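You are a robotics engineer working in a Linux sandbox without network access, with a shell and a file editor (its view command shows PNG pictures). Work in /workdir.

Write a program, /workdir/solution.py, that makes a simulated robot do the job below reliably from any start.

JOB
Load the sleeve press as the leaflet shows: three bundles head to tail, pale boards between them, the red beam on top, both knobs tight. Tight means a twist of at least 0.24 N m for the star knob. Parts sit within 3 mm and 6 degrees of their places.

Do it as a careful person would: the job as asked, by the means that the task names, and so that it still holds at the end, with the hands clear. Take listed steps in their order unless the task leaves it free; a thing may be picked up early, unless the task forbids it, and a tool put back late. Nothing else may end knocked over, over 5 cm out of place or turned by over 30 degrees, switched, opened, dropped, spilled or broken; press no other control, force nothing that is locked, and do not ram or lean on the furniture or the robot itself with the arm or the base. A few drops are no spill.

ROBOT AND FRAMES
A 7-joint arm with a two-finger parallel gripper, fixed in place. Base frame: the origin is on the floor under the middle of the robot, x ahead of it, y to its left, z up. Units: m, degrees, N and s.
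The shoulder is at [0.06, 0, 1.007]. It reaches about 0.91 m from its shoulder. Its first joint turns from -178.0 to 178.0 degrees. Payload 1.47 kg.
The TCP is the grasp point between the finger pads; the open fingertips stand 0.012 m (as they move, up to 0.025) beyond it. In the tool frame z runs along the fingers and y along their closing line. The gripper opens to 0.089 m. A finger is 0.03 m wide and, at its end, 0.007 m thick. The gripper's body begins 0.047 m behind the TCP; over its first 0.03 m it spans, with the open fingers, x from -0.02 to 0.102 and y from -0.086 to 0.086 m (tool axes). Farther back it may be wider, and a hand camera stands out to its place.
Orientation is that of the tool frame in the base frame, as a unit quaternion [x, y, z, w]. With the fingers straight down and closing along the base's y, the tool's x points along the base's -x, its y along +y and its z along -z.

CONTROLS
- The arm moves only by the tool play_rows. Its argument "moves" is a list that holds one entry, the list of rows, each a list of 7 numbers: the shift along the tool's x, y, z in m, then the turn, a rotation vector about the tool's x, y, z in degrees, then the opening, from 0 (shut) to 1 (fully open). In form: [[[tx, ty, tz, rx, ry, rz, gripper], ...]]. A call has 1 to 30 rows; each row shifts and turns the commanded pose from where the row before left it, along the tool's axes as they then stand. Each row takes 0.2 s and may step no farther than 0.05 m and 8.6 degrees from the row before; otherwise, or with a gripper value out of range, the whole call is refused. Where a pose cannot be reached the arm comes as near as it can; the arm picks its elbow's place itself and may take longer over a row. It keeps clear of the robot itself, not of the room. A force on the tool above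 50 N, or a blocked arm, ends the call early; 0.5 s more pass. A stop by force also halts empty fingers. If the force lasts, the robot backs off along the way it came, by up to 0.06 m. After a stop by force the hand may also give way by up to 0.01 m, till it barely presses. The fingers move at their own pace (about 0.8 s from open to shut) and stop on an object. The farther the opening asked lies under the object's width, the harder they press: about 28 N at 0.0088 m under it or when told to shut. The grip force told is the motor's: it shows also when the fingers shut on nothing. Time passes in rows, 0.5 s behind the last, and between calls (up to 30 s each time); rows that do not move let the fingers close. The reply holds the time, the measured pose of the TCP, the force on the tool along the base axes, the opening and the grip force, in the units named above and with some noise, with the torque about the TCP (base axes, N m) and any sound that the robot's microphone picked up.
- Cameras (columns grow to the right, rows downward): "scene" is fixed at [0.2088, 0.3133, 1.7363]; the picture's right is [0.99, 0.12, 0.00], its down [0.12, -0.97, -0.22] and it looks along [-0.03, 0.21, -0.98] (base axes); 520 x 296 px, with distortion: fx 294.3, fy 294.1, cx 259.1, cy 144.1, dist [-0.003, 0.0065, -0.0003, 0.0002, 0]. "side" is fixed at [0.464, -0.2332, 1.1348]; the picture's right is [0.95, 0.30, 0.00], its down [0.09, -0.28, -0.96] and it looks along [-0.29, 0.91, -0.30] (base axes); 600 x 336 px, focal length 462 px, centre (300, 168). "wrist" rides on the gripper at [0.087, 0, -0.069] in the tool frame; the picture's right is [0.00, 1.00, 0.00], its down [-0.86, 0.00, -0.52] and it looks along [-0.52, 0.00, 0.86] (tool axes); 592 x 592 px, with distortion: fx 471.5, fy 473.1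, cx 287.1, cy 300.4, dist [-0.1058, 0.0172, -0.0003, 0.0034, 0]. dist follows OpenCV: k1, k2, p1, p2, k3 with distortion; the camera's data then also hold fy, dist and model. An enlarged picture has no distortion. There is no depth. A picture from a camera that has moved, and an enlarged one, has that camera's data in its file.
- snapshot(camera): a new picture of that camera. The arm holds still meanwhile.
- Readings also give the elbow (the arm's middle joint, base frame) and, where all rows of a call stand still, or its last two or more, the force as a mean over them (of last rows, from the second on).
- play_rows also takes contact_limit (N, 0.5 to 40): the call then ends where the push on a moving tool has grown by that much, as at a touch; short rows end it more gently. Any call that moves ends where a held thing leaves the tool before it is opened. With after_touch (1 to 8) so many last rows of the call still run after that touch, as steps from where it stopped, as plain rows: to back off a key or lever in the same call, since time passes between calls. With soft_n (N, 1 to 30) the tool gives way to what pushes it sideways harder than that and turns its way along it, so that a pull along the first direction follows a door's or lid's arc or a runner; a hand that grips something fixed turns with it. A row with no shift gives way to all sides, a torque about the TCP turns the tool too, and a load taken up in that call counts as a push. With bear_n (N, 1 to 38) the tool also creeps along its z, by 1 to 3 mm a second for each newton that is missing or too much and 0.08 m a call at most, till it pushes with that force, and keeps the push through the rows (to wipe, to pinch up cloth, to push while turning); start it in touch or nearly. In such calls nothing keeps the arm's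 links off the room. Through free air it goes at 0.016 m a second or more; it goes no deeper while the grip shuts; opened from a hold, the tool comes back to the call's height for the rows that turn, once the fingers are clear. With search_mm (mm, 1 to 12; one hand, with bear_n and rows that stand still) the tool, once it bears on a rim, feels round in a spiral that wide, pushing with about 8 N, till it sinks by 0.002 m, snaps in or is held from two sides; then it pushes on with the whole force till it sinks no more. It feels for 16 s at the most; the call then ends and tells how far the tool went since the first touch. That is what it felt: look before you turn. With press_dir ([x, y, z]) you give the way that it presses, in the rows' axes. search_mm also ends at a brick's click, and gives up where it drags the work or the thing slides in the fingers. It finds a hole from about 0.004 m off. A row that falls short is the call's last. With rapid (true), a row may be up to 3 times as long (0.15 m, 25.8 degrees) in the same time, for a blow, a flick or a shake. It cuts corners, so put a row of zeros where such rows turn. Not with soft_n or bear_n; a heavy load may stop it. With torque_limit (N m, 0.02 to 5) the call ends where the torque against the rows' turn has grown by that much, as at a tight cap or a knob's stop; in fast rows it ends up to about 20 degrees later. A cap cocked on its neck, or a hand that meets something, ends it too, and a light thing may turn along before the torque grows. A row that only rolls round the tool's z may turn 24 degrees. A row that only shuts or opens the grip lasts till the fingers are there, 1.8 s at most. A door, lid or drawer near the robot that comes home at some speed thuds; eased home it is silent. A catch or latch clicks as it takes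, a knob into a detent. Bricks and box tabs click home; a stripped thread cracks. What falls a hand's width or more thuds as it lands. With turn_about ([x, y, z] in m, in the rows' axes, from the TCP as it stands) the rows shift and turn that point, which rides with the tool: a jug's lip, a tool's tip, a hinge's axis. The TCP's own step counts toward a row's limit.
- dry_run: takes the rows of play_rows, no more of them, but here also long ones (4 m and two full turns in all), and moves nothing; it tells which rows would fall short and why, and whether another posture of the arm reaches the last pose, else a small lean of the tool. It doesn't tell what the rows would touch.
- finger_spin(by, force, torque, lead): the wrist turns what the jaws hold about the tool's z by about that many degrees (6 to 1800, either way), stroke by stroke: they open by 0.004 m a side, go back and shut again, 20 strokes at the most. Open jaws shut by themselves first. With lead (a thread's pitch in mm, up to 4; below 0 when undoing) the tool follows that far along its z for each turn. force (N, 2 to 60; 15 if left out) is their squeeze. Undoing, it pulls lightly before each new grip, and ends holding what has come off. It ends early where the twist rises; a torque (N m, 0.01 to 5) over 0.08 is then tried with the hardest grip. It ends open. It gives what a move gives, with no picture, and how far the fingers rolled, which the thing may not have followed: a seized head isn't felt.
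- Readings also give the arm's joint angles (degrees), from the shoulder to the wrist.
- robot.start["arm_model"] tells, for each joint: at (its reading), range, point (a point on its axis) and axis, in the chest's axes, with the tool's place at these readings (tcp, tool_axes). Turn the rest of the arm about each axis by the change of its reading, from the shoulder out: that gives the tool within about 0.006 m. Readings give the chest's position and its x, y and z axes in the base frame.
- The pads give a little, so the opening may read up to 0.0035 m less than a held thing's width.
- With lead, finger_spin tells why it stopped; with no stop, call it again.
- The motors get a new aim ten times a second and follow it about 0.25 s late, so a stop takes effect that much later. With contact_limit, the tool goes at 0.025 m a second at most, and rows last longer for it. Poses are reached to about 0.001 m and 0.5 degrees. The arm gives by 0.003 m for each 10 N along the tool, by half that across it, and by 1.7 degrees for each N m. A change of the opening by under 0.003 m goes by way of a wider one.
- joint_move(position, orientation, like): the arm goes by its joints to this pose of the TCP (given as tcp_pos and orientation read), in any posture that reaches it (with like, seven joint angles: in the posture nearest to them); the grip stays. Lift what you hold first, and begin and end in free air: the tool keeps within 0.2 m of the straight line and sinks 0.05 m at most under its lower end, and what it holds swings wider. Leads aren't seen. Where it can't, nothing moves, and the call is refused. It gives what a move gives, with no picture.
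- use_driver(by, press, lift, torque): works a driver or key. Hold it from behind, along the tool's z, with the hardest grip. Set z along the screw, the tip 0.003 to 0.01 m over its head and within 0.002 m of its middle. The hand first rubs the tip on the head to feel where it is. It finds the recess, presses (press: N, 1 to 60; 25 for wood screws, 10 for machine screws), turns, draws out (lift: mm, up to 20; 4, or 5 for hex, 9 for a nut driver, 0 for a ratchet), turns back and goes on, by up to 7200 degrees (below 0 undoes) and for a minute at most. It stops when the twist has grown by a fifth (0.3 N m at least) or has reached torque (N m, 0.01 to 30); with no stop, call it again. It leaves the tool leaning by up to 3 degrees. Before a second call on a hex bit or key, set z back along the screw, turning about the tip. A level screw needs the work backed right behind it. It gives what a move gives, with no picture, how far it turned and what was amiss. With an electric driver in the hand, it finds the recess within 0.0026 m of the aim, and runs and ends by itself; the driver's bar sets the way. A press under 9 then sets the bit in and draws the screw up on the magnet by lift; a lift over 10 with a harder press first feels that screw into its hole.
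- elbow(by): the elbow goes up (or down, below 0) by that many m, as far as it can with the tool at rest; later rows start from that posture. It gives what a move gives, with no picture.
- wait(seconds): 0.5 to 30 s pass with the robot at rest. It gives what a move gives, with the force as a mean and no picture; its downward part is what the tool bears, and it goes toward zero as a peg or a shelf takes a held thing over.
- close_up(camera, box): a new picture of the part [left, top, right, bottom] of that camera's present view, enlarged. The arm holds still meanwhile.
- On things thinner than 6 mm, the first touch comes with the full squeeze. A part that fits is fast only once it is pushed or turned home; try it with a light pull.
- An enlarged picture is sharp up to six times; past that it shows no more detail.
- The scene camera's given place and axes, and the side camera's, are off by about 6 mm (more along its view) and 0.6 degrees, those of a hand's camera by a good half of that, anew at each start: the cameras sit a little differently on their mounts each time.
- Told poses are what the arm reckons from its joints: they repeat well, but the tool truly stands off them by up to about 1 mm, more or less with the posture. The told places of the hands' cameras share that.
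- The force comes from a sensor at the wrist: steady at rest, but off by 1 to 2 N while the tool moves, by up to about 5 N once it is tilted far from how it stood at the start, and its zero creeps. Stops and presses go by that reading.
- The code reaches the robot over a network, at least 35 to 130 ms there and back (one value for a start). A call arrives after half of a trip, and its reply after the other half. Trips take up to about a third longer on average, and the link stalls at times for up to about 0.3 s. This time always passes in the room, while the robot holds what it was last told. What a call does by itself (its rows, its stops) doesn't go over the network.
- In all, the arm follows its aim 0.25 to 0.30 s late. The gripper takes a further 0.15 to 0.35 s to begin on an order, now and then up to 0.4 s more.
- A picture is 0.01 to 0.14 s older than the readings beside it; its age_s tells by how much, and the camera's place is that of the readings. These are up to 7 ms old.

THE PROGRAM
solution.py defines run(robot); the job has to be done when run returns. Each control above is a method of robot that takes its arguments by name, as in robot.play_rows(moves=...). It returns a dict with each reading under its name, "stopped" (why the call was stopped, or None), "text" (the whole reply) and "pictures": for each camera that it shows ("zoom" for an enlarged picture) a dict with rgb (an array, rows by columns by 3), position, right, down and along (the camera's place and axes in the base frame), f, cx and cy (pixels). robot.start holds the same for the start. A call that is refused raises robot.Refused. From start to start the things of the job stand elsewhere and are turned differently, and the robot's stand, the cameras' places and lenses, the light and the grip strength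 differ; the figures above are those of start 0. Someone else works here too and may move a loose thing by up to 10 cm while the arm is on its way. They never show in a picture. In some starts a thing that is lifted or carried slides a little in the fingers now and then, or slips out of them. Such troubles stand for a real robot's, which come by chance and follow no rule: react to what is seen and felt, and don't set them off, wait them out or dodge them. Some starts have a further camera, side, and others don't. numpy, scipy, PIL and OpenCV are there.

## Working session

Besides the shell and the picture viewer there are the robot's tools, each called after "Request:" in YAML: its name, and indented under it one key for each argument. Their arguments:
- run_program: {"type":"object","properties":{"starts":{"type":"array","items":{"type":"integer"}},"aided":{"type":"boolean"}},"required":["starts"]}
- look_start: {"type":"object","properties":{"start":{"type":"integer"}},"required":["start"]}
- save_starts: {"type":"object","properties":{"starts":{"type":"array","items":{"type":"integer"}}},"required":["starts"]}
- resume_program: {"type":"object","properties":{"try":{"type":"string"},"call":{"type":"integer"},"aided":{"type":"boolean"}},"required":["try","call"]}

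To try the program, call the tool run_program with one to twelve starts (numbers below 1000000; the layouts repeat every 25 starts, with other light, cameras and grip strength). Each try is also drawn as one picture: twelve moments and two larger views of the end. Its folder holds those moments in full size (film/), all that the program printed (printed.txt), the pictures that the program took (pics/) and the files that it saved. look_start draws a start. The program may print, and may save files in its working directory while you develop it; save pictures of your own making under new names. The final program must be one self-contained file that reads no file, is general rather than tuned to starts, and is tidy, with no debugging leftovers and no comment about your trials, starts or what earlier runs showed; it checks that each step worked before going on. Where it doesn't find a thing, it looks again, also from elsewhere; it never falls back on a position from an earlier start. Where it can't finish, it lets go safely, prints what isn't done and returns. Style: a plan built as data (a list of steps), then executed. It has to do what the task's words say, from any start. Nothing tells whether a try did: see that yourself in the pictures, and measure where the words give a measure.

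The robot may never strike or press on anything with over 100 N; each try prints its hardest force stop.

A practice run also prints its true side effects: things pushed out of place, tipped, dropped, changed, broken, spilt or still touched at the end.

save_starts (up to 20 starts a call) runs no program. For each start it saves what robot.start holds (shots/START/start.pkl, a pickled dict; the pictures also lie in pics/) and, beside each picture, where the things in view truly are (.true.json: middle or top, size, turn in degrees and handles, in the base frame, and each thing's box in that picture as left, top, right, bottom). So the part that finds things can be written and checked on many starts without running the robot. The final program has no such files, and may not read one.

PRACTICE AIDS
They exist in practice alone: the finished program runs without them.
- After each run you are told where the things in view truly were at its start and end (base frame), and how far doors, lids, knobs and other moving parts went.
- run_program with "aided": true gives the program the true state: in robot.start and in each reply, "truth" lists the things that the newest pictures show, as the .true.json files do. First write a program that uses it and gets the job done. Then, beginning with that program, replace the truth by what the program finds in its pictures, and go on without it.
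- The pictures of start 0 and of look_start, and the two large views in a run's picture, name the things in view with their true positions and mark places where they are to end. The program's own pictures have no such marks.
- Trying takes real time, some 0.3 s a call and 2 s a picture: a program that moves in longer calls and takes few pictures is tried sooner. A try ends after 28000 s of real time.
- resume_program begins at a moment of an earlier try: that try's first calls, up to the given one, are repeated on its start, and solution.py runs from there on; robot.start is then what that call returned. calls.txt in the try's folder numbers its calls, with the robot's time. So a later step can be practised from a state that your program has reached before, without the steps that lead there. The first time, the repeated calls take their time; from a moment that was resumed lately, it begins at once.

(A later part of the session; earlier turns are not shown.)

```bash
cd /workdir; ls; wc -l src/*
```

```text
V.py
bf.py
build.sh
dbg.py
dv.py
ed.py
exp.py
fv.py
inject.py
kl.sh
lay.py
lib0.py
lib1.py
mkexp.py
mkinj.sh
mont.py
pics
proto1.py
runs
shots
show.sh
sm.py
solution.py
src
src_bak1
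src_bak2
src_bak3
src_bak4
start0
t1.py
t10.py
t11.py
t12.py
t13.py
t14.py
t15.py
t16.py
t17.py
t18.py
t19.py
t2.py
t20.py
t21.py
t22.py
t23.py
t24.py
t25.py
t26.py
t27.py
t3.py
t4.py
t5.py
t6.py
t7.py
t8.py
t9.py
vw.py
   88 src/a_geo.py
   94 src/b_parts.py
  309 src/c_vision.py
  199 src/d_arm.py
  393 src/e_bench.py
  507 src/f_job.py
 1590 total
```

```bash
cd /workdir; cat src/a_geo.py src/b_parts.py
```

```text
"""Load the sleeve press: bundle, board, bundle, board, bundle, beam, two knobs.

Lengths are in metres and angles in degrees. Poses are 4x4 matrices in the base frame. The press
frame has its origin in the middle of the bed's top face, x to the right as the leaflet shows it
and y away from the robot. A part's frame has its origin in the middle of its top face and x along
its length (on a bundle, towards the wide end).
"""
import re
from contextlib import suppress
from dataclasses import dataclass
from functools import cache, partial
from itertools import islice, product

import cv2
import numpy as np
from scipy.ndimage import gaussian_filter1d
from scipy.optimize import least_squares
from scipy.spatial.transform import Rotation

# ---------------------------------------------------------------------------------- geometry

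UP = np.array([0.0, 0.0, 1.0])


def wrap(angle, period=360):
    return (angle + period / 2) % period - period / 2


def spin(axis, angle):
    return Rotation.from_euler(axis, angle, degrees=True).as_matrix()


def frame(axes=np.eye(3), origin=(0, 0, 0)):
    pose = np.eye(4)
    pose[:3, :3], pose[:3, 3] = axes, origin
    return pose


def level(origin, yaw=0.0):
    return frame(spin("z", yaw), origin)


def nudge(change):
    """The pose for a shift and a rotation vector."""
    return frame(Rotation.from_rotvec(change[3:], degrees=True).as_matrix(), change[:3])


def step_between(a, b):
    """The shift and the rotation vector, in a's axes, that lead from a to b."""
    step = inverse(a) @ b
    return np.r_[step[:3, 3], Rotation.from_matrix(step[:3, :3]).as_rotvec(degrees=True)]


def shifted(pose, shift):
    return frame(pose[:3, :3], pose[:3, 3] + shift)


def carry(pose, points):
    return np.asarray(points, float) @ pose[:3, :3].T + pose[:3, 3]


def inverse(pose):
    return np.linalg.inv(pose)


def yaw_of(pose):
    return np.degrees(np.arctan2(pose[1, 0], pose[0, 0]))


def slant_of(pose):
    return np.degrees(np.arccos(np.clip(pose[2, 2], -1, 1)))


def gap(a, b):
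    """The level distance between two poses."""
    return np.hypot(*(a[:2, 3] - b[:2, 3]))


def twist(a, b):
    return np.linalg.norm(step_between(a, b)[3:])


def fingertip(opening):
    """How far the fingertips stand beyond the TCP."""
    return np.interp(opening, [0, 0.018, 0.04, 0.055, 0.071, 0.089],
                     [0.0245, 0.0253, 0.024, 0.0222, 0.0185, 0.0123])


# ------------------------------------------------------------------------------------- parts

# Weights of red, green and blue by which a face is brighter than what lies round it.
GREY, BLACK, BROWN, RED = (-1, 0, 1), (-0.8, -0.4, 0.9), (1, -1, 0), (0.7, -0.7, 0)
PALE, WHITE, NOT_YELLOW = (0.6, 0.4, 0), (0, 0.4, 0.6), (0, 0, 0.6)
SIDE, END, MARK = range(3)      # what an edge belongs to; marks are straps and holes for the rods


@dataclass(frozen=True, eq=False)
class Kind:
    """The shape of a thing. A row of edges holds a point of the top face's border, its outward
    normal, the colour weights, how far down the side face has the top's colour, and its group."""
    name: str
    size: tuple
    period: float        # the turn after which it looks the same
    grain: float         # the step in which it is searched for
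    edges: np.ndarray
    width: float = 0.0   # between the finger pads, at its middle
    solids: tuple = ()   # the corners of the convex pieces that it is made of
    taper: float = 0.0   # how the width grows along its length


def border(corners, colour, side=0.0, spacing=0.004, z=0.0):
    """Edge rows along a line through the corners, with the face to its left."""
    rows = []
    for a, b in zip(np.array(corners[:-1]), np.array(corners[1:])):
        length = np.linalg.norm(b - a)
        count = max(1, round(length / spacing))
        normal = np.array([b[1] - a[1], a[0] - b[0]]) / length
        group = END if abs(normal[0]) > 0.7 else SIDE
        rows += [[*(a + (b - a) * (k + 0.5) / count), z, *normal, 0, *colour, side, group]
                 for k in range(count)]
    return np.array(rows)


def marks(*borders):
    rows = np.vstack(borders)
    return np.c_[rows[:, :-1], np.full(len(rows), MARK)]


def oblong(length, width, colour, side=0.0, narrow=None, z=0.0):
    x, wide, slim = length / 2, width / 2, (narrow or width) / 2
    return np.r_[border([(-x, -slim), (x, -wide)], colour, side, 0.004, z),
                 border([(x, wide), (-x, slim)], colour, side, 0.004, z),
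                 border([(x, -wide), (x, wide)], colour, side, 0.002, z),
                 border([(-x, slim), (-x, -slim)], colour, side, 0.002, z)]


def disc(x, radius, count):
    turn = np.linspace(0, 2 * np.pi, count + 1)
    return border(np.c_[x + radius * np.cos(turn), radius * np.sin(turn)], PALE)


def hole(x, radius, count):
    return disc(x, radius, count) * [1, 1, 1, -1, -1, 1, 1, 1, 1, 1, 1]


def star(radius, depth, lobes, side):
    turn = np.linspace(0, 2 * np.pi, 8 * lobes + 1)
    reach = radius - depth * (1 - np.cos(lobes * turn)) / 2
    return border(np.c_[reach * np.cos(turn), reach * np.sin(turn)], BLACK, side)


def slab(length, width, height, narrow=None):
    return np.array([(x, side * y / 2, z) for x, y in ((-length / 2, narrow or width), (length / 2, width))
                     for side in (-1, 1) for z in (0, -height)])


def drum(radius, top, bottom):
    return np.array([(radius * np.cos(turn), radius * np.sin(turn), z)
                     for turn in np.arange(16) * np.pi / 8 for z in (top, bottom)])


ROD_X, ROD_HEIGHT, PITCH = 0.094, 0.111, 0.00125
PLAIN_TIP = 0.008         # how far a knob slips onto a rod before the thread takes
ROD_HOLES = marks(hole(ROD_X, 0.0055, 8), hole(-ROD_X, 0.0055, 8))
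STRAP = marks(border([(0.0138, 0.018), (0.0138, -0.018)], NOT_YELLOW, spacing=0.002),
              border([(-0.012, -0.018), (-0.012, 0.018)], NOT_YELLOW, spacing=0.002))

KIT = Kind("kit board", (0.620, 0.340, 0.012), 180, 0.006, oblong(0.620, 0.340, BROWN))
BED = Kind("press bed", (0.230, 0.084, 0.016), 180, 0.002, oblong(0.230, 0.084, GREY, z=-0.0015))
ROD = Kind("rod", (0.008, 0.008, ROD_HEIGHT), 1, 0.0002, np.r_[disc(0, 0.003, 24), disc(0, 0.0041, 24)])
BUNDLE = Kind("bundle", (0.150, 0.057, 0.020), 360, 0.002,
              np.r_[oblong(0.1512, 0.0565, WHITE, narrow=0.0262), STRAP], 0.046,
              (slab(0.151, 0.057, 0.020, narrow=0.027),), 0.2)
BOARD = Kind("board", (0.220, 0.056, 0.010), 180, 0.002,
             np.r_[oblong(0.2205, 0.0562, PALE), ROD_HOLES], 0.056, (slab(0.220, 0.056, 0.010),))
BEAM = Kind("beam", (0.220, 0.040, 0.016), 180, 0.002,
            np.r_[oblong(0.2205, 0.0404, RED, 0.016), ROD_HOLES], 0.040, (slab(0.220, 0.040, 0.016),))
KNOB = Kind("knob", (0.036, 0.036, 0.021), 360 / 7, 0.001,
            np.r_[star(0.0183, 0.0035, 7, 0.013), hole(0, 0.0043, 16)], 0.036,
            (drum(0.0168, 0, -0.013), drum(0.010, -0.013, -0.021)))
```

```bash
cd /workdir; cat src/c_vision.py
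```

```text
# ------------------------------------------------------------------------------------ vision


class View:
    """A picture with its camera. mount is the camera's true pose within the told one."""

    def __init__(self, picture, mount=np.eye(4)):
        axes = np.column_stack([picture["right"], picture["down"], picture["along"]])
        self.told = frame(Rotation.from_matrix(axes).as_matrix(), picture["position"])
        self.mount = mount
        self.focal = np.array([picture["f"], picture.get("fy", picture["f"])])
        self.centre = np.array([picture["cx"], picture["cy"]])
        self.dist = picture.get("dist", [0] * 5)
        self.rgb = cv2.GaussianBlur(np.float32(picture["rgb"]), (0, 0), 0.7) + 8
        self.clear = np.pad(np.ones(np.array(self.rgb.shape[:2]) - 4, np.float32), 2)

    @property
    def pose(self):
        return self.told @ self.mount

    def project(self, points):
        local = carry(inverse(self.pose), points)
        x, y = np.clip(local[:, :2] / np.maximum(local[:, 2:], 1e-3), -1.3, 1.3).T
        k1, k2, p1, p2, k3 = self.dist
        r = x * x + y * y
        swell = 1 + r * (k1 + r * (k2 + r * k3))
        return self.centre + self.focal * np.c_[x * swell + 2 * p1 * x * y + p2 * (r + 2 * x * x),
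                                                y * swell + 2 * p2 * x * y + p1 * (r + 2 * y * y)]

    def distance_to(self, pose):
        return np.linalg.norm((self.pose - pose)[:3, 3])

    def slid_to(self, pose, z):
        """The pose shifted along the line of sight, where a fit is least certain, to that height."""
        sight = pose[:3, 3] - self.pose[:3, 3]
        return shifted(pose, sight * (z - pose[2, 3]) / sight[2])

    def leant(self, pose, length, rises):
        """The pose of a long thing with each of its ends raised along the line of sight."""
        a, b = (self.slid_to(pose @ level((side * length / 2, 0, 0)), pose[2, 3] + rise)[:3, 3]
                for side, rise in zip((-1, 1), rises))
        x, y, z = b - a
        return frame(Rotation.from_euler("ZY", (np.arctan2(y, x), -np.arctan2(z, np.hypot(x, y)))).as_matrix(),
                     (a + b) / 2)

    def fill(self, picture, corners, value):
        """Paints the convex body that has these corners."""
        cv2.fillConvexPoly(picture, cv2.convexHull(np.int32(np.rint(self.project(corners)))), value)

    def hide_fingers(self, tool, opening):
        tip = fingertip(opening)
        for side in (-1, 1):
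            corners = [(x, side * (opening / 2 + y), z)
                       for z, thick in ((tip + 0.001, 0.009), (-0.01, 0.028), (-0.04, 0.045))
                       for x in (-0.017, 0.017) for y in (-0.0005, thick)]
            self.fill(self.clear, carry(tool, corners), 0)

    def sample(self, pixels):
        """The colours at a grid of pixels, and which of them show the room."""
        pixels = np.float32(pixels)
        return (cv2.remap(self.rgb, pixels, None, cv2.INTER_LINEAR, borderMode=cv2.BORDER_REPLICATE),
                cv2.remap(self.clear, pixels, None, cv2.INTER_NEAREST) > 0.5)

    def from_above(self, pose, half, step):
        """The logarithm of the colours on a square of the pose's xy plane; rows run along y."""
        ticks = np.arange(-half, half + 1) * step
        grid = np.stack([*np.meshgrid(ticks, ticks), np.zeros((len(ticks),) * 2)], -1)
        rgb, clear = self.sample(self.project(carry(pose, grid.reshape(-1, 3))).reshape(*grid.shape[:2], 2))
        return np.log(rgb), clear


@dataclass
class Edges:
    """The points of a border that are in view, each with the nearest edge in the picture."""
    view: View
    points: np.ndarray
    groups: np.ndarray
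    pixels: np.ndarray
    normals: np.ndarray
    found: np.ndarray

    def misses(self, pose):
        apart = self.view.project(carry(pose, self.points)) - self.pixels
        return np.sum(apart * self.normals, 1) * self.found

    def match(self, pose, tolerance):
        """The share of the points that fit: on the sides, and on the ends or the marks as well."""
        fits = self.found & (abs(self.misses(pose)) < tolerance)
        sides, ends, marked = (fits[self.groups == group].sum() / max(np.sum(self.groups == group), least)
                               for group, least in ((SIDE, 10), (END, 10), (MARK, 8)))
        return min(sides, max(ends, marked))


def all_misses(borders, pose):
    return np.concatenate([edges.misses(pose) for edges in borders])


def find_edges(view, kind, pose, reach):
    """Searches across the border, up to reach pixels either way."""
    points, outward, colour, side, groups = np.split(kind.edges, [3, 6, 9, 10], axis=1)
    pixels = view.project(carry(pose, points))
    along = view.project(carry(pose, points + 1e-4 * np.cross(UP, outward))) - pixels
    along /= np.linalg.norm(along, axis=1, keepdims=True) + 1e-12
    normals = np.c_[-along[:, 1], along[:, 0]]
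    side_shown = np.sum((view.project(carry(pose, points - side * UP)) - pixels) * normals, 1)
    points = points - side * UP * (side_shown[:, None] > 0)
    pixels = view.project(carry(pose, points))
    steps = np.arange(-reach - 4, reach + 4.1, 0.25)
    lines = pixels[:, None] + steps[:, None] * normals[:, None]
    rgb, clear = view.sample(lines)
    rgb = (rgb + view.sample(lines + along[:, None])[0] + view.sample(lines - along[:, None])[0]) / 3
    fall = -10 * gaussian_filter1d(rgb, 3, axis=1, order=1) / gaussian_filter1d(rgb, 16, axis=1)
    fall = np.sum(fall * colour[:, None], 2) * clear
    peaks = (fall >= np.roll(fall, 1, 1)) & (fall > np.roll(fall, -1, 1)) & (abs(steps) <= reach)
    strength = peaks * fall
    best = np.arange(len(points)), np.argmax(strength * (1 - 0.6 * abs(steps) / reach), 1)
    keep = clear[:, abs(steps) <= 3].all(1) & ((side_shown < 8) | (kind is KNOB))
    return Edges(view, points[keep], groups[keep, 0], lines[best][keep], normals[keep],
                 strength[best][keep] > 0.04)


def solve(misses, start, scale, weight):
    """Least squares that forgives misses far above scale and holds each unknown near zero."""
    def residuals(x):
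        ratio = misses(x) / scale
        return np.r_[weight * scale * np.sign(ratio) * np.sqrt(np.log1p(ratio ** 2)), x]
    return least_squares(residuals, start, max_nfev=25).x


@dataclass
class Sighting:
    """A fitted pose, the share of the border that is in view, and the share of that which fits."""
    pose: np.ndarray
    seen: float
    match: float

    @property
    def sure(self):
        return self.seen > 0.25 and self.match > 0.6

    @property
    def merit(self):
        return self.match + self.seen / 4


# How far a fit may be expected to shift and turn a thing, along and about its own axes.
LYING = np.array([0.01, 0.01, 0.004, 0.3, 1, 8])
HELD = np.array([0.01, 0.002, 0.004, 0.1, 4, 4])
FALLEN = np.array([0.01, 0.01, 0.015, 10, 6, 8])


def fit(views, kind, guess, spread=LYING, reaches=(12, 6, 3, 3)):
    """Moves the thing from the guess till its border lies on the edges in the pictures."""
    tolerance = max(1.7, min(0.0008 * view.focal[0] / view.distance_to(guess) for view in views))
    change = np.zeros(6)
    for reach in np.maximum(reaches, np.ceil(1.5 * tolerance)):
        borders = [find_edges(view, kind, guess @ nudge(change * spread), reach) for view in views]
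        borders = [edges for edges in borders if len(edges.points) > len(kind.edges) / 5]
        if not borders:
            return Sighting(guess, 0, 0)
        change = solve(lambda c: all_misses(borders, guess @ nudge(c * spread)), change, reach / 3, 0.4)
    pose = guess @ nudge(change * spread)
    matches = sorted(edges.match(pose, tolerance) for edges in borders)
    return Sighting(pose, max(len(edges.points) for edges in borders) / len(kind.edges), np.mean(matches[-2:]))


def candidates(view, kind, centre, radius, count):
    """The level poses round centre at which the thing's border shows the most contrast."""
    step = kind.grain
    half, margin = round(radius / step), round(np.hypot(*kind.size[:2]) / 2 / step) + 8
    colours, clear = view.from_above(level(centre), half + margin, step)
    edges = kind.edges[np.linspace(0, len(kind.edges) - 1, 48).astype(int)]
    planes = {tuple(weights): np.where(clear, colours @ np.float32(weights), np.nan)
              for weights in edges[:, 6:9]}
    size = 2 * half + 1
    best, yaws = np.zeros((size, size)), np.zeros((size, size))
    for yaw in np.arange(0, kind.period, np.degrees(4 * step / kind.size[0])):
        turn = spin("z", yaw)
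        total, seen = np.zeros((2, size, size), np.float32)
        for edge in edges:
            inner, outer = (np.rint(turn @ (edge[:3] + edge[3:6] * by) / step).astype(int) + margin
                            for by in (-1.7 * step, 1.7 * step + edge[9] / 5))
            plane = planes[tuple(edge[6:9])]
            contrast = (plane[inner[1]:, inner[0]:][:size, :size]
                        - plane[outer[1]:, outer[0]:][:size, :size])
            total += np.fmax(np.minimum(contrast / 0.3, 1), 0)
            seen += ~np.isnan(contrast)
        score = total / np.maximum(seen, 0.7 * len(edges))
        yaws[score > best] = yaw
        best = np.maximum(best, score)
    found = []
    while len(found) < count and best.max() > 0.45:
        row, column = np.unravel_index(best.argmax(), best.shape)
        found.append(level(centre + step * np.array([column - half, row - half, 0]), yaws[row, column]))
        cv2.circle(best, (int(column), int(row)), 14, 0, -1)
    return found


def detect(view, kind, centre, radius, count=1):
    """The things of that kind that lie round centre, the clearest first."""
    fits = [fit([view], kind, pose) for pose in candidates(view, kind, centre, radius, count + 2)]
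    return sorted((s for s in fits if s.sure), key=lambda s: -s.merit)


def evenness(views, pose):
    """Near 1 if a knob's top face has one shade. Upside down, it shows the dark wall of its stem there."""
    ring = carry(pose, np.r_[disc(0, 0.0075, 16), disc(0, 0.0115, 24)][:, :3])
    samples = (view.sample(view.project(ring)[None]) for view in views)
    shades = [np.percentile(rgb.sum(2)[clear], (5, 80)) for rgb, clear in samples if clear.mean() > 0.7]
    return np.median([dark / light for dark, light in shades] or 0)


def calibrate(borders, press):
    """Fits the wrist camera's mount and the press to its borders as seen in several views.
    Returns the mount, the press and the mean miss in pixels."""
    spread = np.array([0.005, 0.005, 0.005, 0.5, 0.5, 0.5, 0.02, 0.02, 5])

    def poses(x):
        change = x * spread
        return nudge(change[:6]), press @ level((*change[6:8], 0), change[8])

    def misses(x):
        mount, pose = poses(x)
        for edges in borders:
            edges.view.mount = mount
        return all_misses(borders, pose)

    x = solve(misses, solve(misses, np.zeros(9), 20, 0.3), 2, 0.3)
    return *poses(x), np.mean(abs(misses(x)))


class Remainder:
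    """What a view shows beside the kit board, the table and the known bodies. Its weights are 1
    where there is something else, -1 where there is nothing, and 0 where that can't be told."""

    def __init__(self, view, kit, table, bodies):
        self.view = view
        red, green, blue = np.moveaxis(np.log(view.rgb), 2, 0)
        on_kit, on_table, hidden = (self.area(outlines) for outlines in ([kit], [table], bodies))
        shown = on_table & (view.clear > 0.5) & ~self.grown(hidden)
        unlike = np.full(red.shape, np.inf)
        for ground in (on_kit, on_table & ~on_kit):
            if np.any(ground & shown):
                warm, cold, light = (c - np.median(c[ground & shown]) for c in (red - green, blue - green, red))
                apart = np.sqrt(warm ** 2 + cold ** 2 + np.maximum(abs(light + 0.1) / 2 - 0.25, 0) ** 2)
                unlike = np.where(self.grown(ground), np.minimum(unlike, apart), unlike)
        self.weights = np.float32(np.clip((unlike - 0.14) / 0.06, -1, 1) * shown)

    def area(self, outlines):
        picture = np.zeros(self.view.clear.shape, np.uint8)
        for corners in outlines:
            self.view.fill(picture, corners, 1)
        return picture > 0

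    @staticmethod
    def grown(area):
        return cv2.dilate(np.uint8(area), np.ones((5, 5))) > 0

    def at(self, points):
        return cv2.remap(self.weights, np.float32(self.view.project(points))[:, None], None,
                         cv2.INTER_LINEAR).ravel()

    def under(self, kind, pose):
        """The sum of the weights within the thing's silhouette, and the sum of their sizes."""
        hulls = [cv2.convexHull(np.float32(self.view.project(carry(pose, solid)))) for solid in kind.solids]
        left, top, width, height = cv2.boundingRect(np.vstack(hulls))
        left, top = max(left, 0), max(top, 0)
        weights = self.weights[top:top + height + 1, left:left + width + 1]
        if not weights.size:
            return np.zeros(2)
        inside = np.zeros(weights.shape, np.uint8)
        for hull in hulls:
            cv2.fillConvexPoly(inside, np.int32(16 * (hull - (left, top))), 1, shift=4)
        return np.array([np.sum(inside * weights), np.sum(inside * abs(weights))])


def standing(kind, axes, middle):
    """The pose with these axes in which the thing has its middle over that point and stands on it."""
    pose = frame(axes, middle + axes[:, 2] * kind.size[2] / 2)
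    return shifted(pose, (middle[2] - carry(pose, np.vstack(kind.solids))[:, 2].min()) * UP)


def fit_silhouette(remainders, kind, spot):
    """The pose near the spot on the ground, in any way that the thing can lie, in which it covers
    the most of what is unexplained. Returns how much that is, the share of it, and the pose."""
    def pose_of(x):
        axes = Rotation.from_euler("ZYX", x[2:], degrees=True).as_matrix()
        return standing(kind, axes, spot + np.r_[x[:2], 0] / 4000)

    def cover(x):
        return sum(remainder.under(kind, pose_of(x)) for remainder in remainders)

    def climb(x, steps):
        best = cover(x)[0]
        for step in steps:
            for change in 2 * [sign * step * row for row in free for sign in (1, -1)]:
                while (covered := cover(x + change)[0]) > best:
                    x, best = x + change, covered
        return best, tuple(x)

    if kind is KNOB:
        free, leans = np.diag([1, 1, 1, 0, 0])[:3], product([0], (0, 45, 90, 180))
    else:
        free, leans = np.diag([1, 1, 0.5, 0.4, 0])[:4], product((0, 20), (-50, 0, 50, 90))
    rough = [max(climb(np.array([0, 0, yaw, *lean]), [20]) for yaw in range(0, 360, 45)) for lean in leans]
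    x = np.array(max(climb(np.array(x), (10, 5, 2.5)) for _, x in rough)[1])
    covered, shown = cover(x)
    return covered, covered / max(shown, 1), pose_of(x)
```

```bash
cd /workdir; cat src/d_arm.py
```

```text
# --------------------------------------------------------------------------------------- arm

SHOULDER = np.array([0.06, 0.0, 1.007])
FULL_OPENING = 0.0887
REACH = 0.644
CAMERA = np.array([0.087, 0.0, -0.069])


class Setback(Exception):
    """A step didn't go as planned."""


def hand(heading, tilt=0.0):
    """Tool axes for fingers that point down, with the camera towards heading and raised by tilt."""
    return spin("z", heading) @ np.diag([1.0, -1.0, -1.0]) @ spin("y", tilt)


def heading_of(tool):
    return np.degrees(np.arctan2(tool[0, 1], -tool[1, 1]))


def bearing(pose):
    return np.degrees(np.arctan2(pose[1, 3] - SHOULDER[1], pose[0, 3] - SHOULDER[0]))


def roll_of(tool):
    """About how far the last joint is turned."""
    return wrap(heading_of(tool) - bearing(tool))


def stretch(tool):
    """The distance that upper arm and forearm have to span; the wrist is offset by 0.076 m."""
    span = carry(tool, (0, 0, -0.247)) - SHOULDER
    along = span @ tool[:3, 2]
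    return np.hypot(np.sqrt(span @ span - along ** 2) - 0.076, along)


def reachable(tool):
    return 0.24 < stretch(tool) <= REACH and abs(roll_of(tool)) < 160


def drawn_in(tool):
    """The pose itself or, if it is too far out, the nearest one in reach at that height."""
    inward = -0.002 * spin("z", bearing(tool))[:, 0]
    for _ in range(150):
        if stretch(tool) <= REACH + 0.002:
            break
        tool = shifted(tool, inward)
    return tool


def at_height(pose, z):
    return shifted(pose, (z - pose[2, 3]) * UP)


def aimed_at(point, heading, tilt, distance):
    """The tool pose from which the wrist camera sees the point, a little above the fingers."""
    axes = hand(heading, tilt)
    return drawn_in(frame(axes, point - axes @ (CAMERA + distance * spin("y", -24)[:, 2])))


def path(start, goal, step):
    """A straight line, on which the hand turns the way that keeps its last joint in range."""
    turn = wrap(bearing(goal) - bearing(start)) + roll_of(goal) - roll_of(start)
    lean, lean_at_goal = (spin("z", -heading_of(p)) @ p[:3, :3] for p in (start, goal))
    bend = Rotation.from_matrix(lean.T @ lean_at_goal).as_rotvec(degrees=True)
    shift = goal[:3, 3] - start[:3, 3]
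    count = int(max(np.linalg.norm(shift) / step, (abs(turn) + np.linalg.norm(bend)) / 7)) + 1
    return [drawn_in(frame(spin("z", heading_of(start) + turn * part) @ lean
                           @ Rotation.from_rotvec(bend * part, degrees=True).as_matrix(),
                           start[:3, 3] + shift * part))
            for part in np.arange(1, count + 1) / count]


def way_out(tool):
    """The way up along which the fingers slide off what is between them."""
    way = UP - tool[2, 1] * tool[:3, 1]
    return way / np.linalg.norm(way)


@cache
def hand_points(opening):
    """Points on the fingers, and points on the gripper's body, camera and wrist, in the tool frame."""
    def block(xs, ys, zs, spacing=0.006):
        axes = [np.linspace(a, b, int(np.ceil((b - a) / spacing)) + 1) for a, b in (xs, ys, zs)]
        points = np.stack(np.meshgrid(*axes), -1).reshape(-1, 3)
        skin = np.any((points == points.min(0)) | (points == points.max(0)), 1)
        return np.r_[points[skin], points[skin] * [1, -1, 1]]

    y, tip = opening / 2, fingertip(opening)
    fingers = np.r_[block((-0.015, 0.015), (y, y + 0.007), (tip - 0.01, tip)),
                    block((-0.015, 0.015), (y, y + 0.013), (tip - 0.04, tip - 0.009))]
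    body = np.r_[block((-0.015, 0.015), (y, y + 0.022), (tip - 0.052, tip - 0.042)),
                 block((-0.015, 0.015), (y, y + 0.031), (tip - 0.062, tip - 0.053)),
                 block((-0.008, 0.008), (y, y + 0.04), (tip - 0.07, tip - 0.063)),
                 block((-0.008, 0.008), (0.04, 0.057 + 0.66 * y), (tip - 0.082, tip - 0.071)),
                 block((-0.026, 0.038), (0, 0.051), (-0.15, -0.046)),
                 block((-0.055, -0.026), (0, 0.019), (-0.116, -0.077)),
                 block((0.076, 0.1), (0, 0.015), (-0.08, -0.062)),
                 block((0.038, 0.112), (0, 0.015), (-0.1, -0.078)),
                 block((-0.045, 0.045), (0, 0.045), (-0.21, -0.15), 0.015),
                 block((-0.12, 0.08), (0, 0.08), (-0.29, -0.21), 0.02)]
    return fingers, body


class Arm:
    """Moves given as poses, on top of the robot's rows."""

    def __init__(self, robot):
        self.robot = robot
        self.reply = robot.start
        self.aim = self.pose      # the commanded pose, from which the next rows count
        self.opening = FULL_OPENING

    @property
    def pose(self):
        return frame(Rotation.from_quat(self.reply["orientation"]).as_matrix(), self.reply["tcp_pos"])

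    @property
    def width(self):
        return self.reply["grip_width"]

    def do(self, control, **arguments):
        """Calls a control, and returns why it stopped early, if it did."""
        try:
            self.reply = getattr(self.robot, control)(**arguments)
        except self.robot.Refused as refusal:
            raise Setback(f"{control} was refused: {refusal}")
        self.aim = self.pose
        stopped = self.reply["stopped"] or ""
        if "left the tool" in stopped:
            raise Setback("the part slipped out of the fingers")
        return stopped

    def picture(self, camera):
        return self.robot.snapshot(camera=camera)["pictures"][camera]

    def play(self, poses, **limits):
        grip = min(self.opening / FULL_OPENING, 1)
        rows = [[*map(float, step_between(a, b)), float(grip)] for a, b in zip([self.aim, *poses], poses)]
        stopped = self.do("play_rows", moves=[rows], **limits)
        # Taking up only a part of what the arm misses by keeps it from hunting round its aim.
        missed = step_between(self.pose, poses[-1])
        if not stopped and np.linalg.norm(missed[:3]) < 0.002 and np.linalg.norm(missed[3:]) < 1.5:
            self.aim = self.pose @ nudge(0.6 * missed)
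        return stopped

    def move(self, goal, step=0.03, **limits):
        """Goes through free air to the goal."""
        for _ in range(6):
            poses = path(self.aim, goal, step)
            stopped = self.play((poses + poses[-1:])[:30], **limits)
            if stopped:
                raise Setback(f"the arm was stopped: {stopped}")
            if gap(self.pose, poses[-1]) < 0.005 and twist(self.pose, poses[-1]) < 3:
                return
        raise Setback("a pose was out of reach")

    def approach(self, goal):
        """Goes to a goal among the parts, slowly enough to stop at anything unforeseen."""
        self.move(goal, 0.015, contact_limit=12)

    def settle(self, goal):
        """Goes to the goal as exactly as the arm can."""
        self.approach(goal)
        for tolerance in (0.0004, 0.0004, 0.0005, 0.0006):
            if gap(self.pose, goal) < tolerance and twist(self.pose, goal) < 0.4:
                return
            self.move(goal)

    def feel(self, goal, force):
        """Goes slowly towards the goal, and tells whether something was met on the way."""
        poses = path(self.aim, goal, 0.005)
        return bool(self.play((poses + poses[-1:])[:30], contact_limit=force))

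    def grip(self, opening):
        self.opening = opening
        self.play([self.aim] * 2)

    def rise_to(self, height):
        if self.pose[2, 3] < height - 0.005:
            self.move(at_height(self.aim, height), 0.02)

    def unwind(self, height):
        """Puts the elbow back over the line from shoulder to hand, if it has wandered off."""
        if abs(self.reply["joint angles"][2]) > 40:
            self.rise_to(height + 0.06)
            with suppress(Setback):      # where that is refused, it is tried again from the next pose
                self.do("joint_move", position=self.reply["tcp_pos"], orientation=self.reply["orientation"],
                        like=[float(bearing(self.pose)), 10, 0, 110, 0, 50, float(-roll_of(self.pose))])

    def travel(self, goal, height):
        """Goes up to the height, across, and down to the goal."""
        height = max(height, min(self.pose[2, 3], goal[2, 3]))
        self.rise_to(height)
        self.move(at_height(goal, max(height, goal[2, 3])))
        if goal[2, 3] < height:
            self.approach(goal)
```

```bash
cd /workdir; cat src/e_bench.py
```

```text
# ------------------------------------------------------------------------------------- bench

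LEFT, RIGHT = -1, 1
SUPPLY = {BUNDLE: 3, BOARD: 2, BEAM: 1, KNOB: 2}

# The stack from the bed up, with the yaw of each part; a bundle's wide end points that way.
LAYERS = [(BUNDLE, 0), (BOARD, 0), (BUNDLE, 180), (BOARD, 0), (BUNDLE, 0), (BEAM, 0)]

# The kit in the press frame, as blocks that reach down from a top face: its middle and its size.
KIT_TOP, RAIL_TOP, TABLE_TOP, LEAFLET_Y = -0.016, -0.006, -0.028, 0.18
KIT_MIDDLE, WORKTOP = (0, -0.03, KIT_TOP), (0.82, 0.38)
FLOORS = [(KIT_MIDDLE, KIT.size), ((0, 0, TABLE_TOP), (2, 2))]
SUPPORTS = [((0, 0, 0), BED.size)] + [((x, y, RAIL_TOP), (length, 0.01)) for y in (-0.03, 0.07)
                                      for x, length in ((-0.22, 0.15), (0.175, 0.05))]
RODS = [((x, 0, ROD_HEIGHT), ROD.size) for x in (-ROD_X, ROD_X)]
LEAFLET = [((0, y + 0.02, TABLE_TOP + 1.4 * (y - 0.14)), (0.8, 0.04)) for y in np.arange(LEAFLET_Y, 0.35, 0.04)]
RAIL_SLOTS = {BOARD: (-0.177, 0.02), BEAM: (0.175, 0.02)}

# How much higher than on level ground the two ends of a fallen part may lie.
RISES = [(0.016, 0.016), (0, 0.045), (0.045, 0), (0, 0.085), (0.085, 0)]

# Grips, the best first: the hand's tilt, the pads' offset from the part's middle towards the
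# camera, and how far the fingers reach below its top. The tilt lifts the camera over the rods.
GRIPS = {BUNDLE: [(tilt, 0, depth) for depth in (0.017, 0.012) for tilt in (13, 20, 27, 35)],
         BOARD: [(tilt, offset, depth) for depth in (0.016, 0.008) for offset in (0.026, 0.014, 0.036)
                 for tilt in (20, 25, 30, 35)],
         BEAM: [(tilt, offset, 0.014) for offset in (0.025, 0.012, 0.034) for tilt in (8, 14, 22, 30)],
         KNOB: [(tilt, 0, 0.013) for tilt in (0, 1, 2, 3, 4)]}

# Further grips, which are good enough to shift a part that lies badly.
ROUGH_GRIPS = {kind: [(tilt, side * offset, depth) for offset in offsets for side in (1, -1)[:1 + bool(offset)]
                      for depth in depths for tilt in (5, 18, 32)]
               for kind, offsets, depths in ((BUNDLE, (0, 0.02, 0.04), (0.016, 0.009)),
                                             (BOARD, (0, 0.025, 0.05, 0.07), (0.008,)),
                                             (BEAM, (0, 0.02, 0.04), (0.014, 0.008)))}

# Pinches on a knob that lies badly, the firmest first: the middle of its head or stem in the tool frame.
PINCHES = [(0, 0, 0.011), (0, 0, 0.0155), (-0.005, 0, 0.0155), (0.005, 0, 0.0155), (0.004, 0, 0.022)]


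@dataclass(eq=False)
class Thing:
    kind: Kind
    pose: np.ndarray

    @property
    def tumbled(self):
        return slant_of(self.pose) > (12 if self.kind is KNOB else 35)

    @property
    def corners(self):
        return carry(self.pose, np.vstack(self.kind.solids))

    @property
    def spine(self):
        """Points along its middle line."""
        length, width, height = self.kind.size
        return carry(self.pose, np.linspace((width - length, 0, -height), (length - width, 0, -height), 15) / 2)

    def top(self, scale=1.0):
        """Points round and along its top face, drawn in towards the middle by the scale."""
        along = np.linspace((-0.5, 0, 0), (0.5, 0, 0), 15) * self.kind.size
        return carry(self.pose, scale * np.r_[self.kind.edges[:, :3], along])

    @property
    def blocks(self):
        """Blocks that hold it, each as the pose and the size of a top face."""
        if self.tumbled:
            box = level((0, 0, 0), yaw_of(self.pose))
            corners = carry(inverse(box), self.corners)
            low, high = corners.min(0), corners.max(0)
            return [(box @ level((*(low + high)[:2] / 2, high[2])), high - low)]
        if self.kind is BUNDLE:
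            return [(self.pose @ level((x, 0, 0)), (0.03, 0.045 + BUNDLE.taper * x))
                    for x in (0, -0.03, 0.03, -0.06, 0.06)]
        return [(self.pose, self.kind.size)]


@dataclass
class Grip:
    """A way to take a part and the place that it can be brought to that way."""
    tool: np.ndarray      # in the part's frame
    width: float
    opening: float
    place: np.ndarray


def tool_on(width, way, tilt, offset, depth):
    tip, (sin, cos) = fingertip(width), (np.sin(np.radians(tilt)), np.cos(np.radians(tilt)))
    origin = (offset - (tip - 0.006) * sin, 0, tip * cos + 0.015 * sin - depth)
    return level((0, 0, 0), way) @ frame(hand(0, tilt), origin)


def clearances(points, pose, size):
    """How far each of the points keeps from a block that reaches down from this top face."""
    local = carry(inverse(pose), points)
    return np.max(np.c_[abs(local[:, :2]) - np.array(size[:2]) / 2, local[:, 2]], 1)


def keep_off(points, blocks, margin):
    return all(clearances(points, *block).min() > margin for block in blocks)


def is_free(tool, openings, blocks):
    """Whether the hand can come down to this pose, with each of the openings, and touch no block."""
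    return all(keep_off(carry(tool, points), blocks, margin) for opening in openings
               for points, margin in zip(hand_points(round(opening, 3)), (0.001, 0.003)))


def finger_ends(tool):
    return carry(tool, [(0, side * 0.03, 0.02) for side in (-1, 1)])


def strain(tool, tilt):
    """A measure of how awkward a pose is for the arm."""
    return abs(tilt - 15) + abs(roll_of(tool)) / 10 + 300 * max(0.4 - stretch(tool), 0)


def aligned(pose, other, kind):
    """Of the poses in which the thing looks the same, the one nearest to the other."""
    turn = yaw_of(pose) - yaw_of(other)
    return pose @ level((0, 0, 0), wrap(turn, kind.period) - turn)


def overlap(a, b):
    """Whether two things would reach into each other."""
    apart, (_, width, height) = a.spine[:, None] - b.spine, np.add(a.kind.size, b.kind.size)
    return np.any((np.linalg.norm(apart[..., :2], axis=2) < width / 6) & (abs(apart[..., 2]) < height / 4))


def hides(a, b):
    return gap(a.pose, b.pose) < 0.025 and abs(a.pose[:3, 0] @ b.pose[:3, 0]) > 0.97


class Bench:
    """What is known of the press and the parts, and how the hand can get at them."""

    def __init__(self):
        self.press = None
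        self.loose = []       # the parts known to lie about
        self.stack = []       # the parts in the press, from the bed up
        self.knobs = {}       # the knobs that are on their rods, by side
        self.shunned = []     # the points at which fingers have failed to take a part

    @property
    def fitted(self):
        return [*self.stack, *self.knobs.values()]

    @property
    def missing(self):
        """The kinds of which a part isn't accounted for."""
        return [kind for kind, count in SUPPLY.items()
                if sum(thing.kind is kind for thing in self.fitted + self.loose) < count]

    @property
    def stack_height(self):
        return sum(thing.kind.size[2] for thing in self.stack)

    @property
    def next_layer(self):
        """The kind of part that goes on the stack next, and the poses that it may have there."""
        kind, yaw = LAYERS[len(self.stack)]
        return kind, [self.press @ level((0, 0, self.stack_height + kind.size[2]), turn)
                      for turn in np.arange(yaw, yaw + 360, kind.period)]

    @property
    def intruders(self):
        """The loose parts that lie on the press or lean over it."""
        zone = [(self.press @ frame(spin("x", 180), 0.007 * UP), np.add(BED.size, 0.04))]
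        return [part for part in self.loose if not keep_off(np.r_[part.top(), part.corners], zone, 0)]

    def rod_top(self, side):
        return self.press @ level((side * ROD_X, 0, ROD_HEIGHT))

    def above_stack(self, thing):
        """How far the thing's foot is above the top of the stack."""
        return thing.pose[2, 3] - thing.kind.size[2] - self.press[2, 3] - self.stack_height

    def blocks(self, fixtures, things):
        return ([(self.press @ level(top), size) for top, size in fixtures]
                + [block for thing in things for block in thing.blocks])

    def obstacles(self, but=None):
        return self.blocks(FLOORS + SUPPORTS + RODS + LEAFLET,
                           [thing for thing in self.loose + self.fitted if thing is not but])

    def ground(self, points):
        """The height of the table, kit or stack under the points."""
        return max(pose[2, 3] for pose, size in self.blocks(FLOORS + SUPPORTS, self.stack)
                   if clearances(points * (1, 1, 0) + (pose[2, 3] - 0.01) * UP, pose, size).min() < 0)

    def lies_flat(self, thing):
        rise = thing.pose[2, 3] - thing.kind.size[2] - self.ground(thing.top(0.8))
        even = not thing.tumbled if thing.kind is KNOB else slant_of(thing.pose) < 8 and abs(thing.pose[2, 0]) < 0.05
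        return abs(rise) < 0.0045 and even

    def lies_well(self, part):
        """Whether it lies flat and no grip has failed on it."""
        return self.lies_flat(part) and all(np.linalg.norm(part.spine - point, axis=1).min() > 0.04
                                            for point in self.shunned)

    def covering(self, part):
        """The loose parts that lie on top of this one."""
        return [other for other in self.loose if other is not part and not keep_off(part.top(), other.blocks, -0.003)]

    def take_in(self, tolerance):
        """Counts a loose part as the stack's next layer if it sits in that place, and tells whether one does."""
        kind, places = self.next_layer
        for part, place in product(self.loose, places):
            if (part.kind is kind and gap(part.pose, place) < tolerance and twist(part.pose, place) < 3
                    and abs(self.above_stack(part)) < 0.004):
                self.loose.remove(part)
                self.stack.append(part)
                return True
        return False

    # ---- finding the parts in views

    def resting(self, view, thing):
        """The pose of a thing that was seen in the view; if that is nearly flat, it is taken to be so."""
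        if not self.lies_flat(thing):
            return thing.pose
        top = self.ground(thing.top(0.8)) + thing.kind.size[2]
        return view.slid_to(level(thing.pose[:3, 3], yaw_of(thing.pose)), top)

    def guesses(self, views, kind):
        """Rough poses for a part, each with its view: as if it lay on the kit or the stack,
        then on other parts, then leaning."""
        on_stack, tried = carry(self.press, (0, 0, self.stack_height + kind.size[2])), []
        for view in views:
            eye, along = view.pose[:3, 3], view.pose[:3, 2]
            on_kit = eye + along * (self.press[2, 3] + KIT_TOP + 0.006 + kind.size[2] - eye[2]) / along[2]
            for guess in candidates(view, kind, on_kit, 0.24, SUPPLY[kind] + 1) + candidates(view, kind, on_stack, 0.1, 1):
                tried.append((view, guess))
                yield view, guess
        for rises, (view, guess) in product([] if kind is KNOB else RISES, tried):
            yield view, view.leant(guess, kind.size[0], rises)

    def is_new(self, thing):
        """Whether a missing part can lie so: over the worktop, and not in a known part."""
        middle = thing.spine.mean(0)
        return (thing.kind in self.missing and clearances([middle - UP], self.press @ level(KIT_MIDDLE), WORKTOP) < 0
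                and middle[2] > self.ground(middle[None]) - 0.005
                and not any(overlap(thing, other) for other in self.fitted + self.loose))

    def list_parts(self, views):
        """Notes the loose parts whose borders show in the views. Poor fits and leaning parts count
        only where no better one does, and not if they would hide a part that is in plain view."""
        self.loose, doubtful = [], []
        for kind in self.missing:
            for view, guess in self.guesses(views, kind):
                if self.is_new(Thing(kind, guess)):
                    sighting = fit(views, kind, guess, FALLEN, (16, 12, 6, 3, 3))
                    thing = Thing(kind, sighting.pose)
                    upright = self.lies_flat(thing) and evenness(views, thing.pose) > 0.8 if kind is KNOB else True
                    if sighting.sure and upright and not thing.tumbled:
                        thing.pose = self.resting(view, thing)
                        if sighting.match > 0.85 and self.lies_flat(thing) and self.is_new(thing):
                            self.loose.append(thing)
                        doubtful.append((sighting.merit, thing))
                if kind not in self.missing:
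                    break
        for _, thing in sorted(doubtful, key=lambda option: -option[0]):
            if self.is_new(thing) and not any(hides(thing, other) for other in self.loose):
                self.loose.append(thing)

    def remainder(self, view):
        middle = self.press @ level(KIT_MIDDLE)
        bodies = [carry(self.press @ level(top), slab(*size[:2], top[2] - KIT_TOP)) for top, size in SUPPORTS + RODS]
        bodies += [carry(thing.pose, solid) for thing in self.fitted + self.loose for solid in thing.kind.solids]
        return Remainder(view, carry(middle, KIT.edges[:, :3]),
                         carry(middle, oblong(*WORKTOP, GREY, z=TABLE_TOP - KIT_TOP)[:, :3]), bodies)

    def odd_spots(self, views):
        """The points on the kit or table where the views agree that something unknown lies, the clearest first."""
        x, y = np.meshgrid(*(np.arange(-side / 2, side / 2, 0.004) for side in WORKTOP))
        points = carry(self.press @ level(KIT_MIDDLE), np.c_[x.ravel(), y.ravel(), np.full(x.size, 0.008)])
        votes = np.array([self.remainder(view).at(points) for view in views])
        score = cv2.blur((votes.sum(0) / (abs(votes).sum(0) + 1)).reshape(x.shape), (5, 5)).ravel()
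        spots = []
        while len(spots) < 3 and score.max() > 0.3:
            spot = points[score.argmax()]
            spots.append(np.r_[spot[:2], self.ground(spot[None])])
            score[np.linalg.norm(points - spot, axis=1) < 0.04] = 0
        return spots

    # ---- planning

    def entry_rise(self, kind, place):
        """How far above its place a part is lined up: just over the rods if it goes onto them."""
        if kind in (BOARD, BEAM) and gap(place, self.press) < 0.01:
            return self.press[2, 3] + ROD_HEIGHT + 0.005 + kind.size[2] - place[2, 3]
        return 0.004 if kind is KNOB else 0.012

    def can_take(self, tool, openings, blocks):
        return (reachable(tool) and reachable(shifted(tool, 0.03 * UP)) and is_free(tool, openings, blocks)
                and all(np.linalg.norm(finger_ends(tool) - point, axis=1).min() > 0.012 for point in self.shunned))

    def plan_grip(self, part, places, shapes=None):
        """The best grip that takes the part to one of the places, or None."""
        kind, blocks = part.kind, self.obstacles(but=part)
        for (tilt, offset, depth), spare in product(shapes or GRIPS[kind], (0.016, 0.009)):
            options = []
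            for way in range(0, 360, 15 if kind is KNOB else 180):
                width = kind.width + kind.taper * (-offset if way else offset)
                tool, openings = tool_on(width, way, tilt, offset, depth), (width, width + spare)
                take = part.pose @ tool
                for place in places if self.can_take(take, openings, blocks) else []:
                    if kind is KNOB:
                        place = place @ level((0, 0, 0), bearing(place @ tool) - heading_of(place @ tool))
                    put = place @ tool
                    if reachable(put) and reachable(shifted(put, self.entry_rise(kind, place) * UP)):
                        cost = abs(roll_of(take)) + 3 * abs(wrap(heading_of(put) - yaw_of(self.press) - 170))
                        options.append((cost, Grip(tool, *openings, place)))
            for _, grip in sorted(options, key=lambda option: option[0]):
                if is_free(grip.place @ grip.tool, (grip.width, grip.opening), blocks):
                    return grip
        return None

    def rests(self, part):
        """Free places for the part: on its rails, else the nearest ones at the front of the kit."""
        kind, blocks = part.kind, self.obstacles(but=part)
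        height = kind.size[2]
        places = sorted((self.press @ level((x, y, KIT_TOP + height))
                         for x, y in product(np.arange(-0.22, 0.23, 0.02), (-0.115, -0.14, -0.165))),
                        key=lambda place: gap(place, part.pose))
        if kind in RAIL_SLOTS:
            places.insert(0, self.press @ level((*RAIL_SLOTS[kind], RAIL_TOP + height), 90))
        for room in (0.02, 0.012):
            for place, way in product(places, (0, 180)):
                rest = Thing(kind, place @ level((0, 0, 0), way))
                if keep_off(rest.top() + (room + 0.001 - height) * UP, blocks, room):
                    yield rest.pose

    def plan_righting(self, knob):
        """A pinch on a knob, and a free place where the hand, tilted otherwise, leaves it more nearly
        upright; or None. Let go at a slant, a knob tips to the nearest of its steady ways of lying.
        A pinch that isn't square to the head serves only to get the knob out of a tight spot."""
        blocks, openings, tilts = self.obstacles(but=knob), (KNOB.width, KNOB.width + 0.02), range(-30, 61, 15)
        head, stem = carry(knob.pose, [(0, 0, -0.0065), (0, 0, -0.017)])
        spot = next(self.rests(knob), knob.pose)[:3, 3] + (0.004 - KNOB.size[2]) * UP
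        options = []
        for aim, way, tilt, (rank, pinch) in product((head, stem), range(0, 360, 30), tilts, enumerate(PINCHES)):
            axes = hand(yaw_of(knob.pose) + way, tilt)
            take = frame(axes, aim - axes @ pinch)
            if self.can_take(take, openings, blocks):
                tool = inverse(knob.pose) @ take
                square = aim is head and abs(tool[2, 1]) < 0.1
                for turn, new_tilt in product((-90, -45, 0, 45, 90), tilts if square else [tilt]):
                    place = standing(KNOB, hand(bearing(level(spot)) + turn, new_tilt) @ tool[:3, :3].T, spot)
                    turns_left = np.searchsorted((24, 68, 108), slant_of(place)) if square else 4
                    effort = 15 * rank + 1.5 * slant_of(place) + strain(take, tilt) + strain(place @ tool, new_tilt)
                    options.append(((turns_left, effort), Grip(tool, *openings, place)))
        for _, grip in sorted(options, key=lambda option: option[0]):
            put = grip.place @ grip.tool
            if reachable(put) and is_free(put, openings, blocks):
                return grip
        return None

    def plan_shift(self, part):
        """A grip that takes a badly lying part to where it lies better, or None."""
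        if part.kind is KNOB:
            return self.plan_righting(part)
        if part.tumbled:
            return None
        rests = (rest for rest in self.rests(part) if gap(rest, part.pose) > 0.005)
        shapes = (GRIPS[part.kind] if self.lies_flat(part) else []) + ROUGH_GRIPS[part.kind]
        for places in (islice(rests, 2), islice(rests, 16)):
            if grip := self.plan_grip(part, list(places), shapes):
                return grip
        return None

    def plan_drag(self, part):
        """A pose with the shut fingers on top of the part, and the pull that gives it the most room; or None."""
        blocks, foot, yaw = self.obstacles(but=part), part.corners[:, 2].min(), yaw_of(part.pose)
        ridge = part.spine + (part.corners[:, 2].max() - part.spine[:, 2].max()) * UP
        outline = part.top() * (1, 1, 0) + foot * UP
        walls = [(pose, size) for pose, size in blocks if pose[2, 3] > foot + 0.004]

        def room(pull):
            apart = np.min([clearances(outline + pull, *wall) for wall in walls], 0)
            on_kit = -clearances(outline + pull - UP, self.press @ level(KIT_MIDDLE), KIT.size)
            return np.mean(np.minimum(apart, 0.025) + np.minimum(on_kit, 0)) + gap(shifted(part.pose, pull), self.press) / 10

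        toppling = part.tumbled and part.kind is not KNOB
        pulls = [0.04 * spin("z", yaw + way)[:, 0] for way in range(90, 450, 180 if toppling else 45)]
        for pull, tilt, point, way in product(sorted(pulls, key=room, reverse=True)[:2], (0, 15, 30),
                                              ridge[[7, 4, 10]], range(0, 360, 90)):
            touch = level(point, yaw) @ tool_on(0, way, tilt, 0, 0)
            if all(self.can_take(shifted(touch, pull * share), [0], blocks) for share in (0, 0.5, 1)):
                return touch, pull
        return None
```

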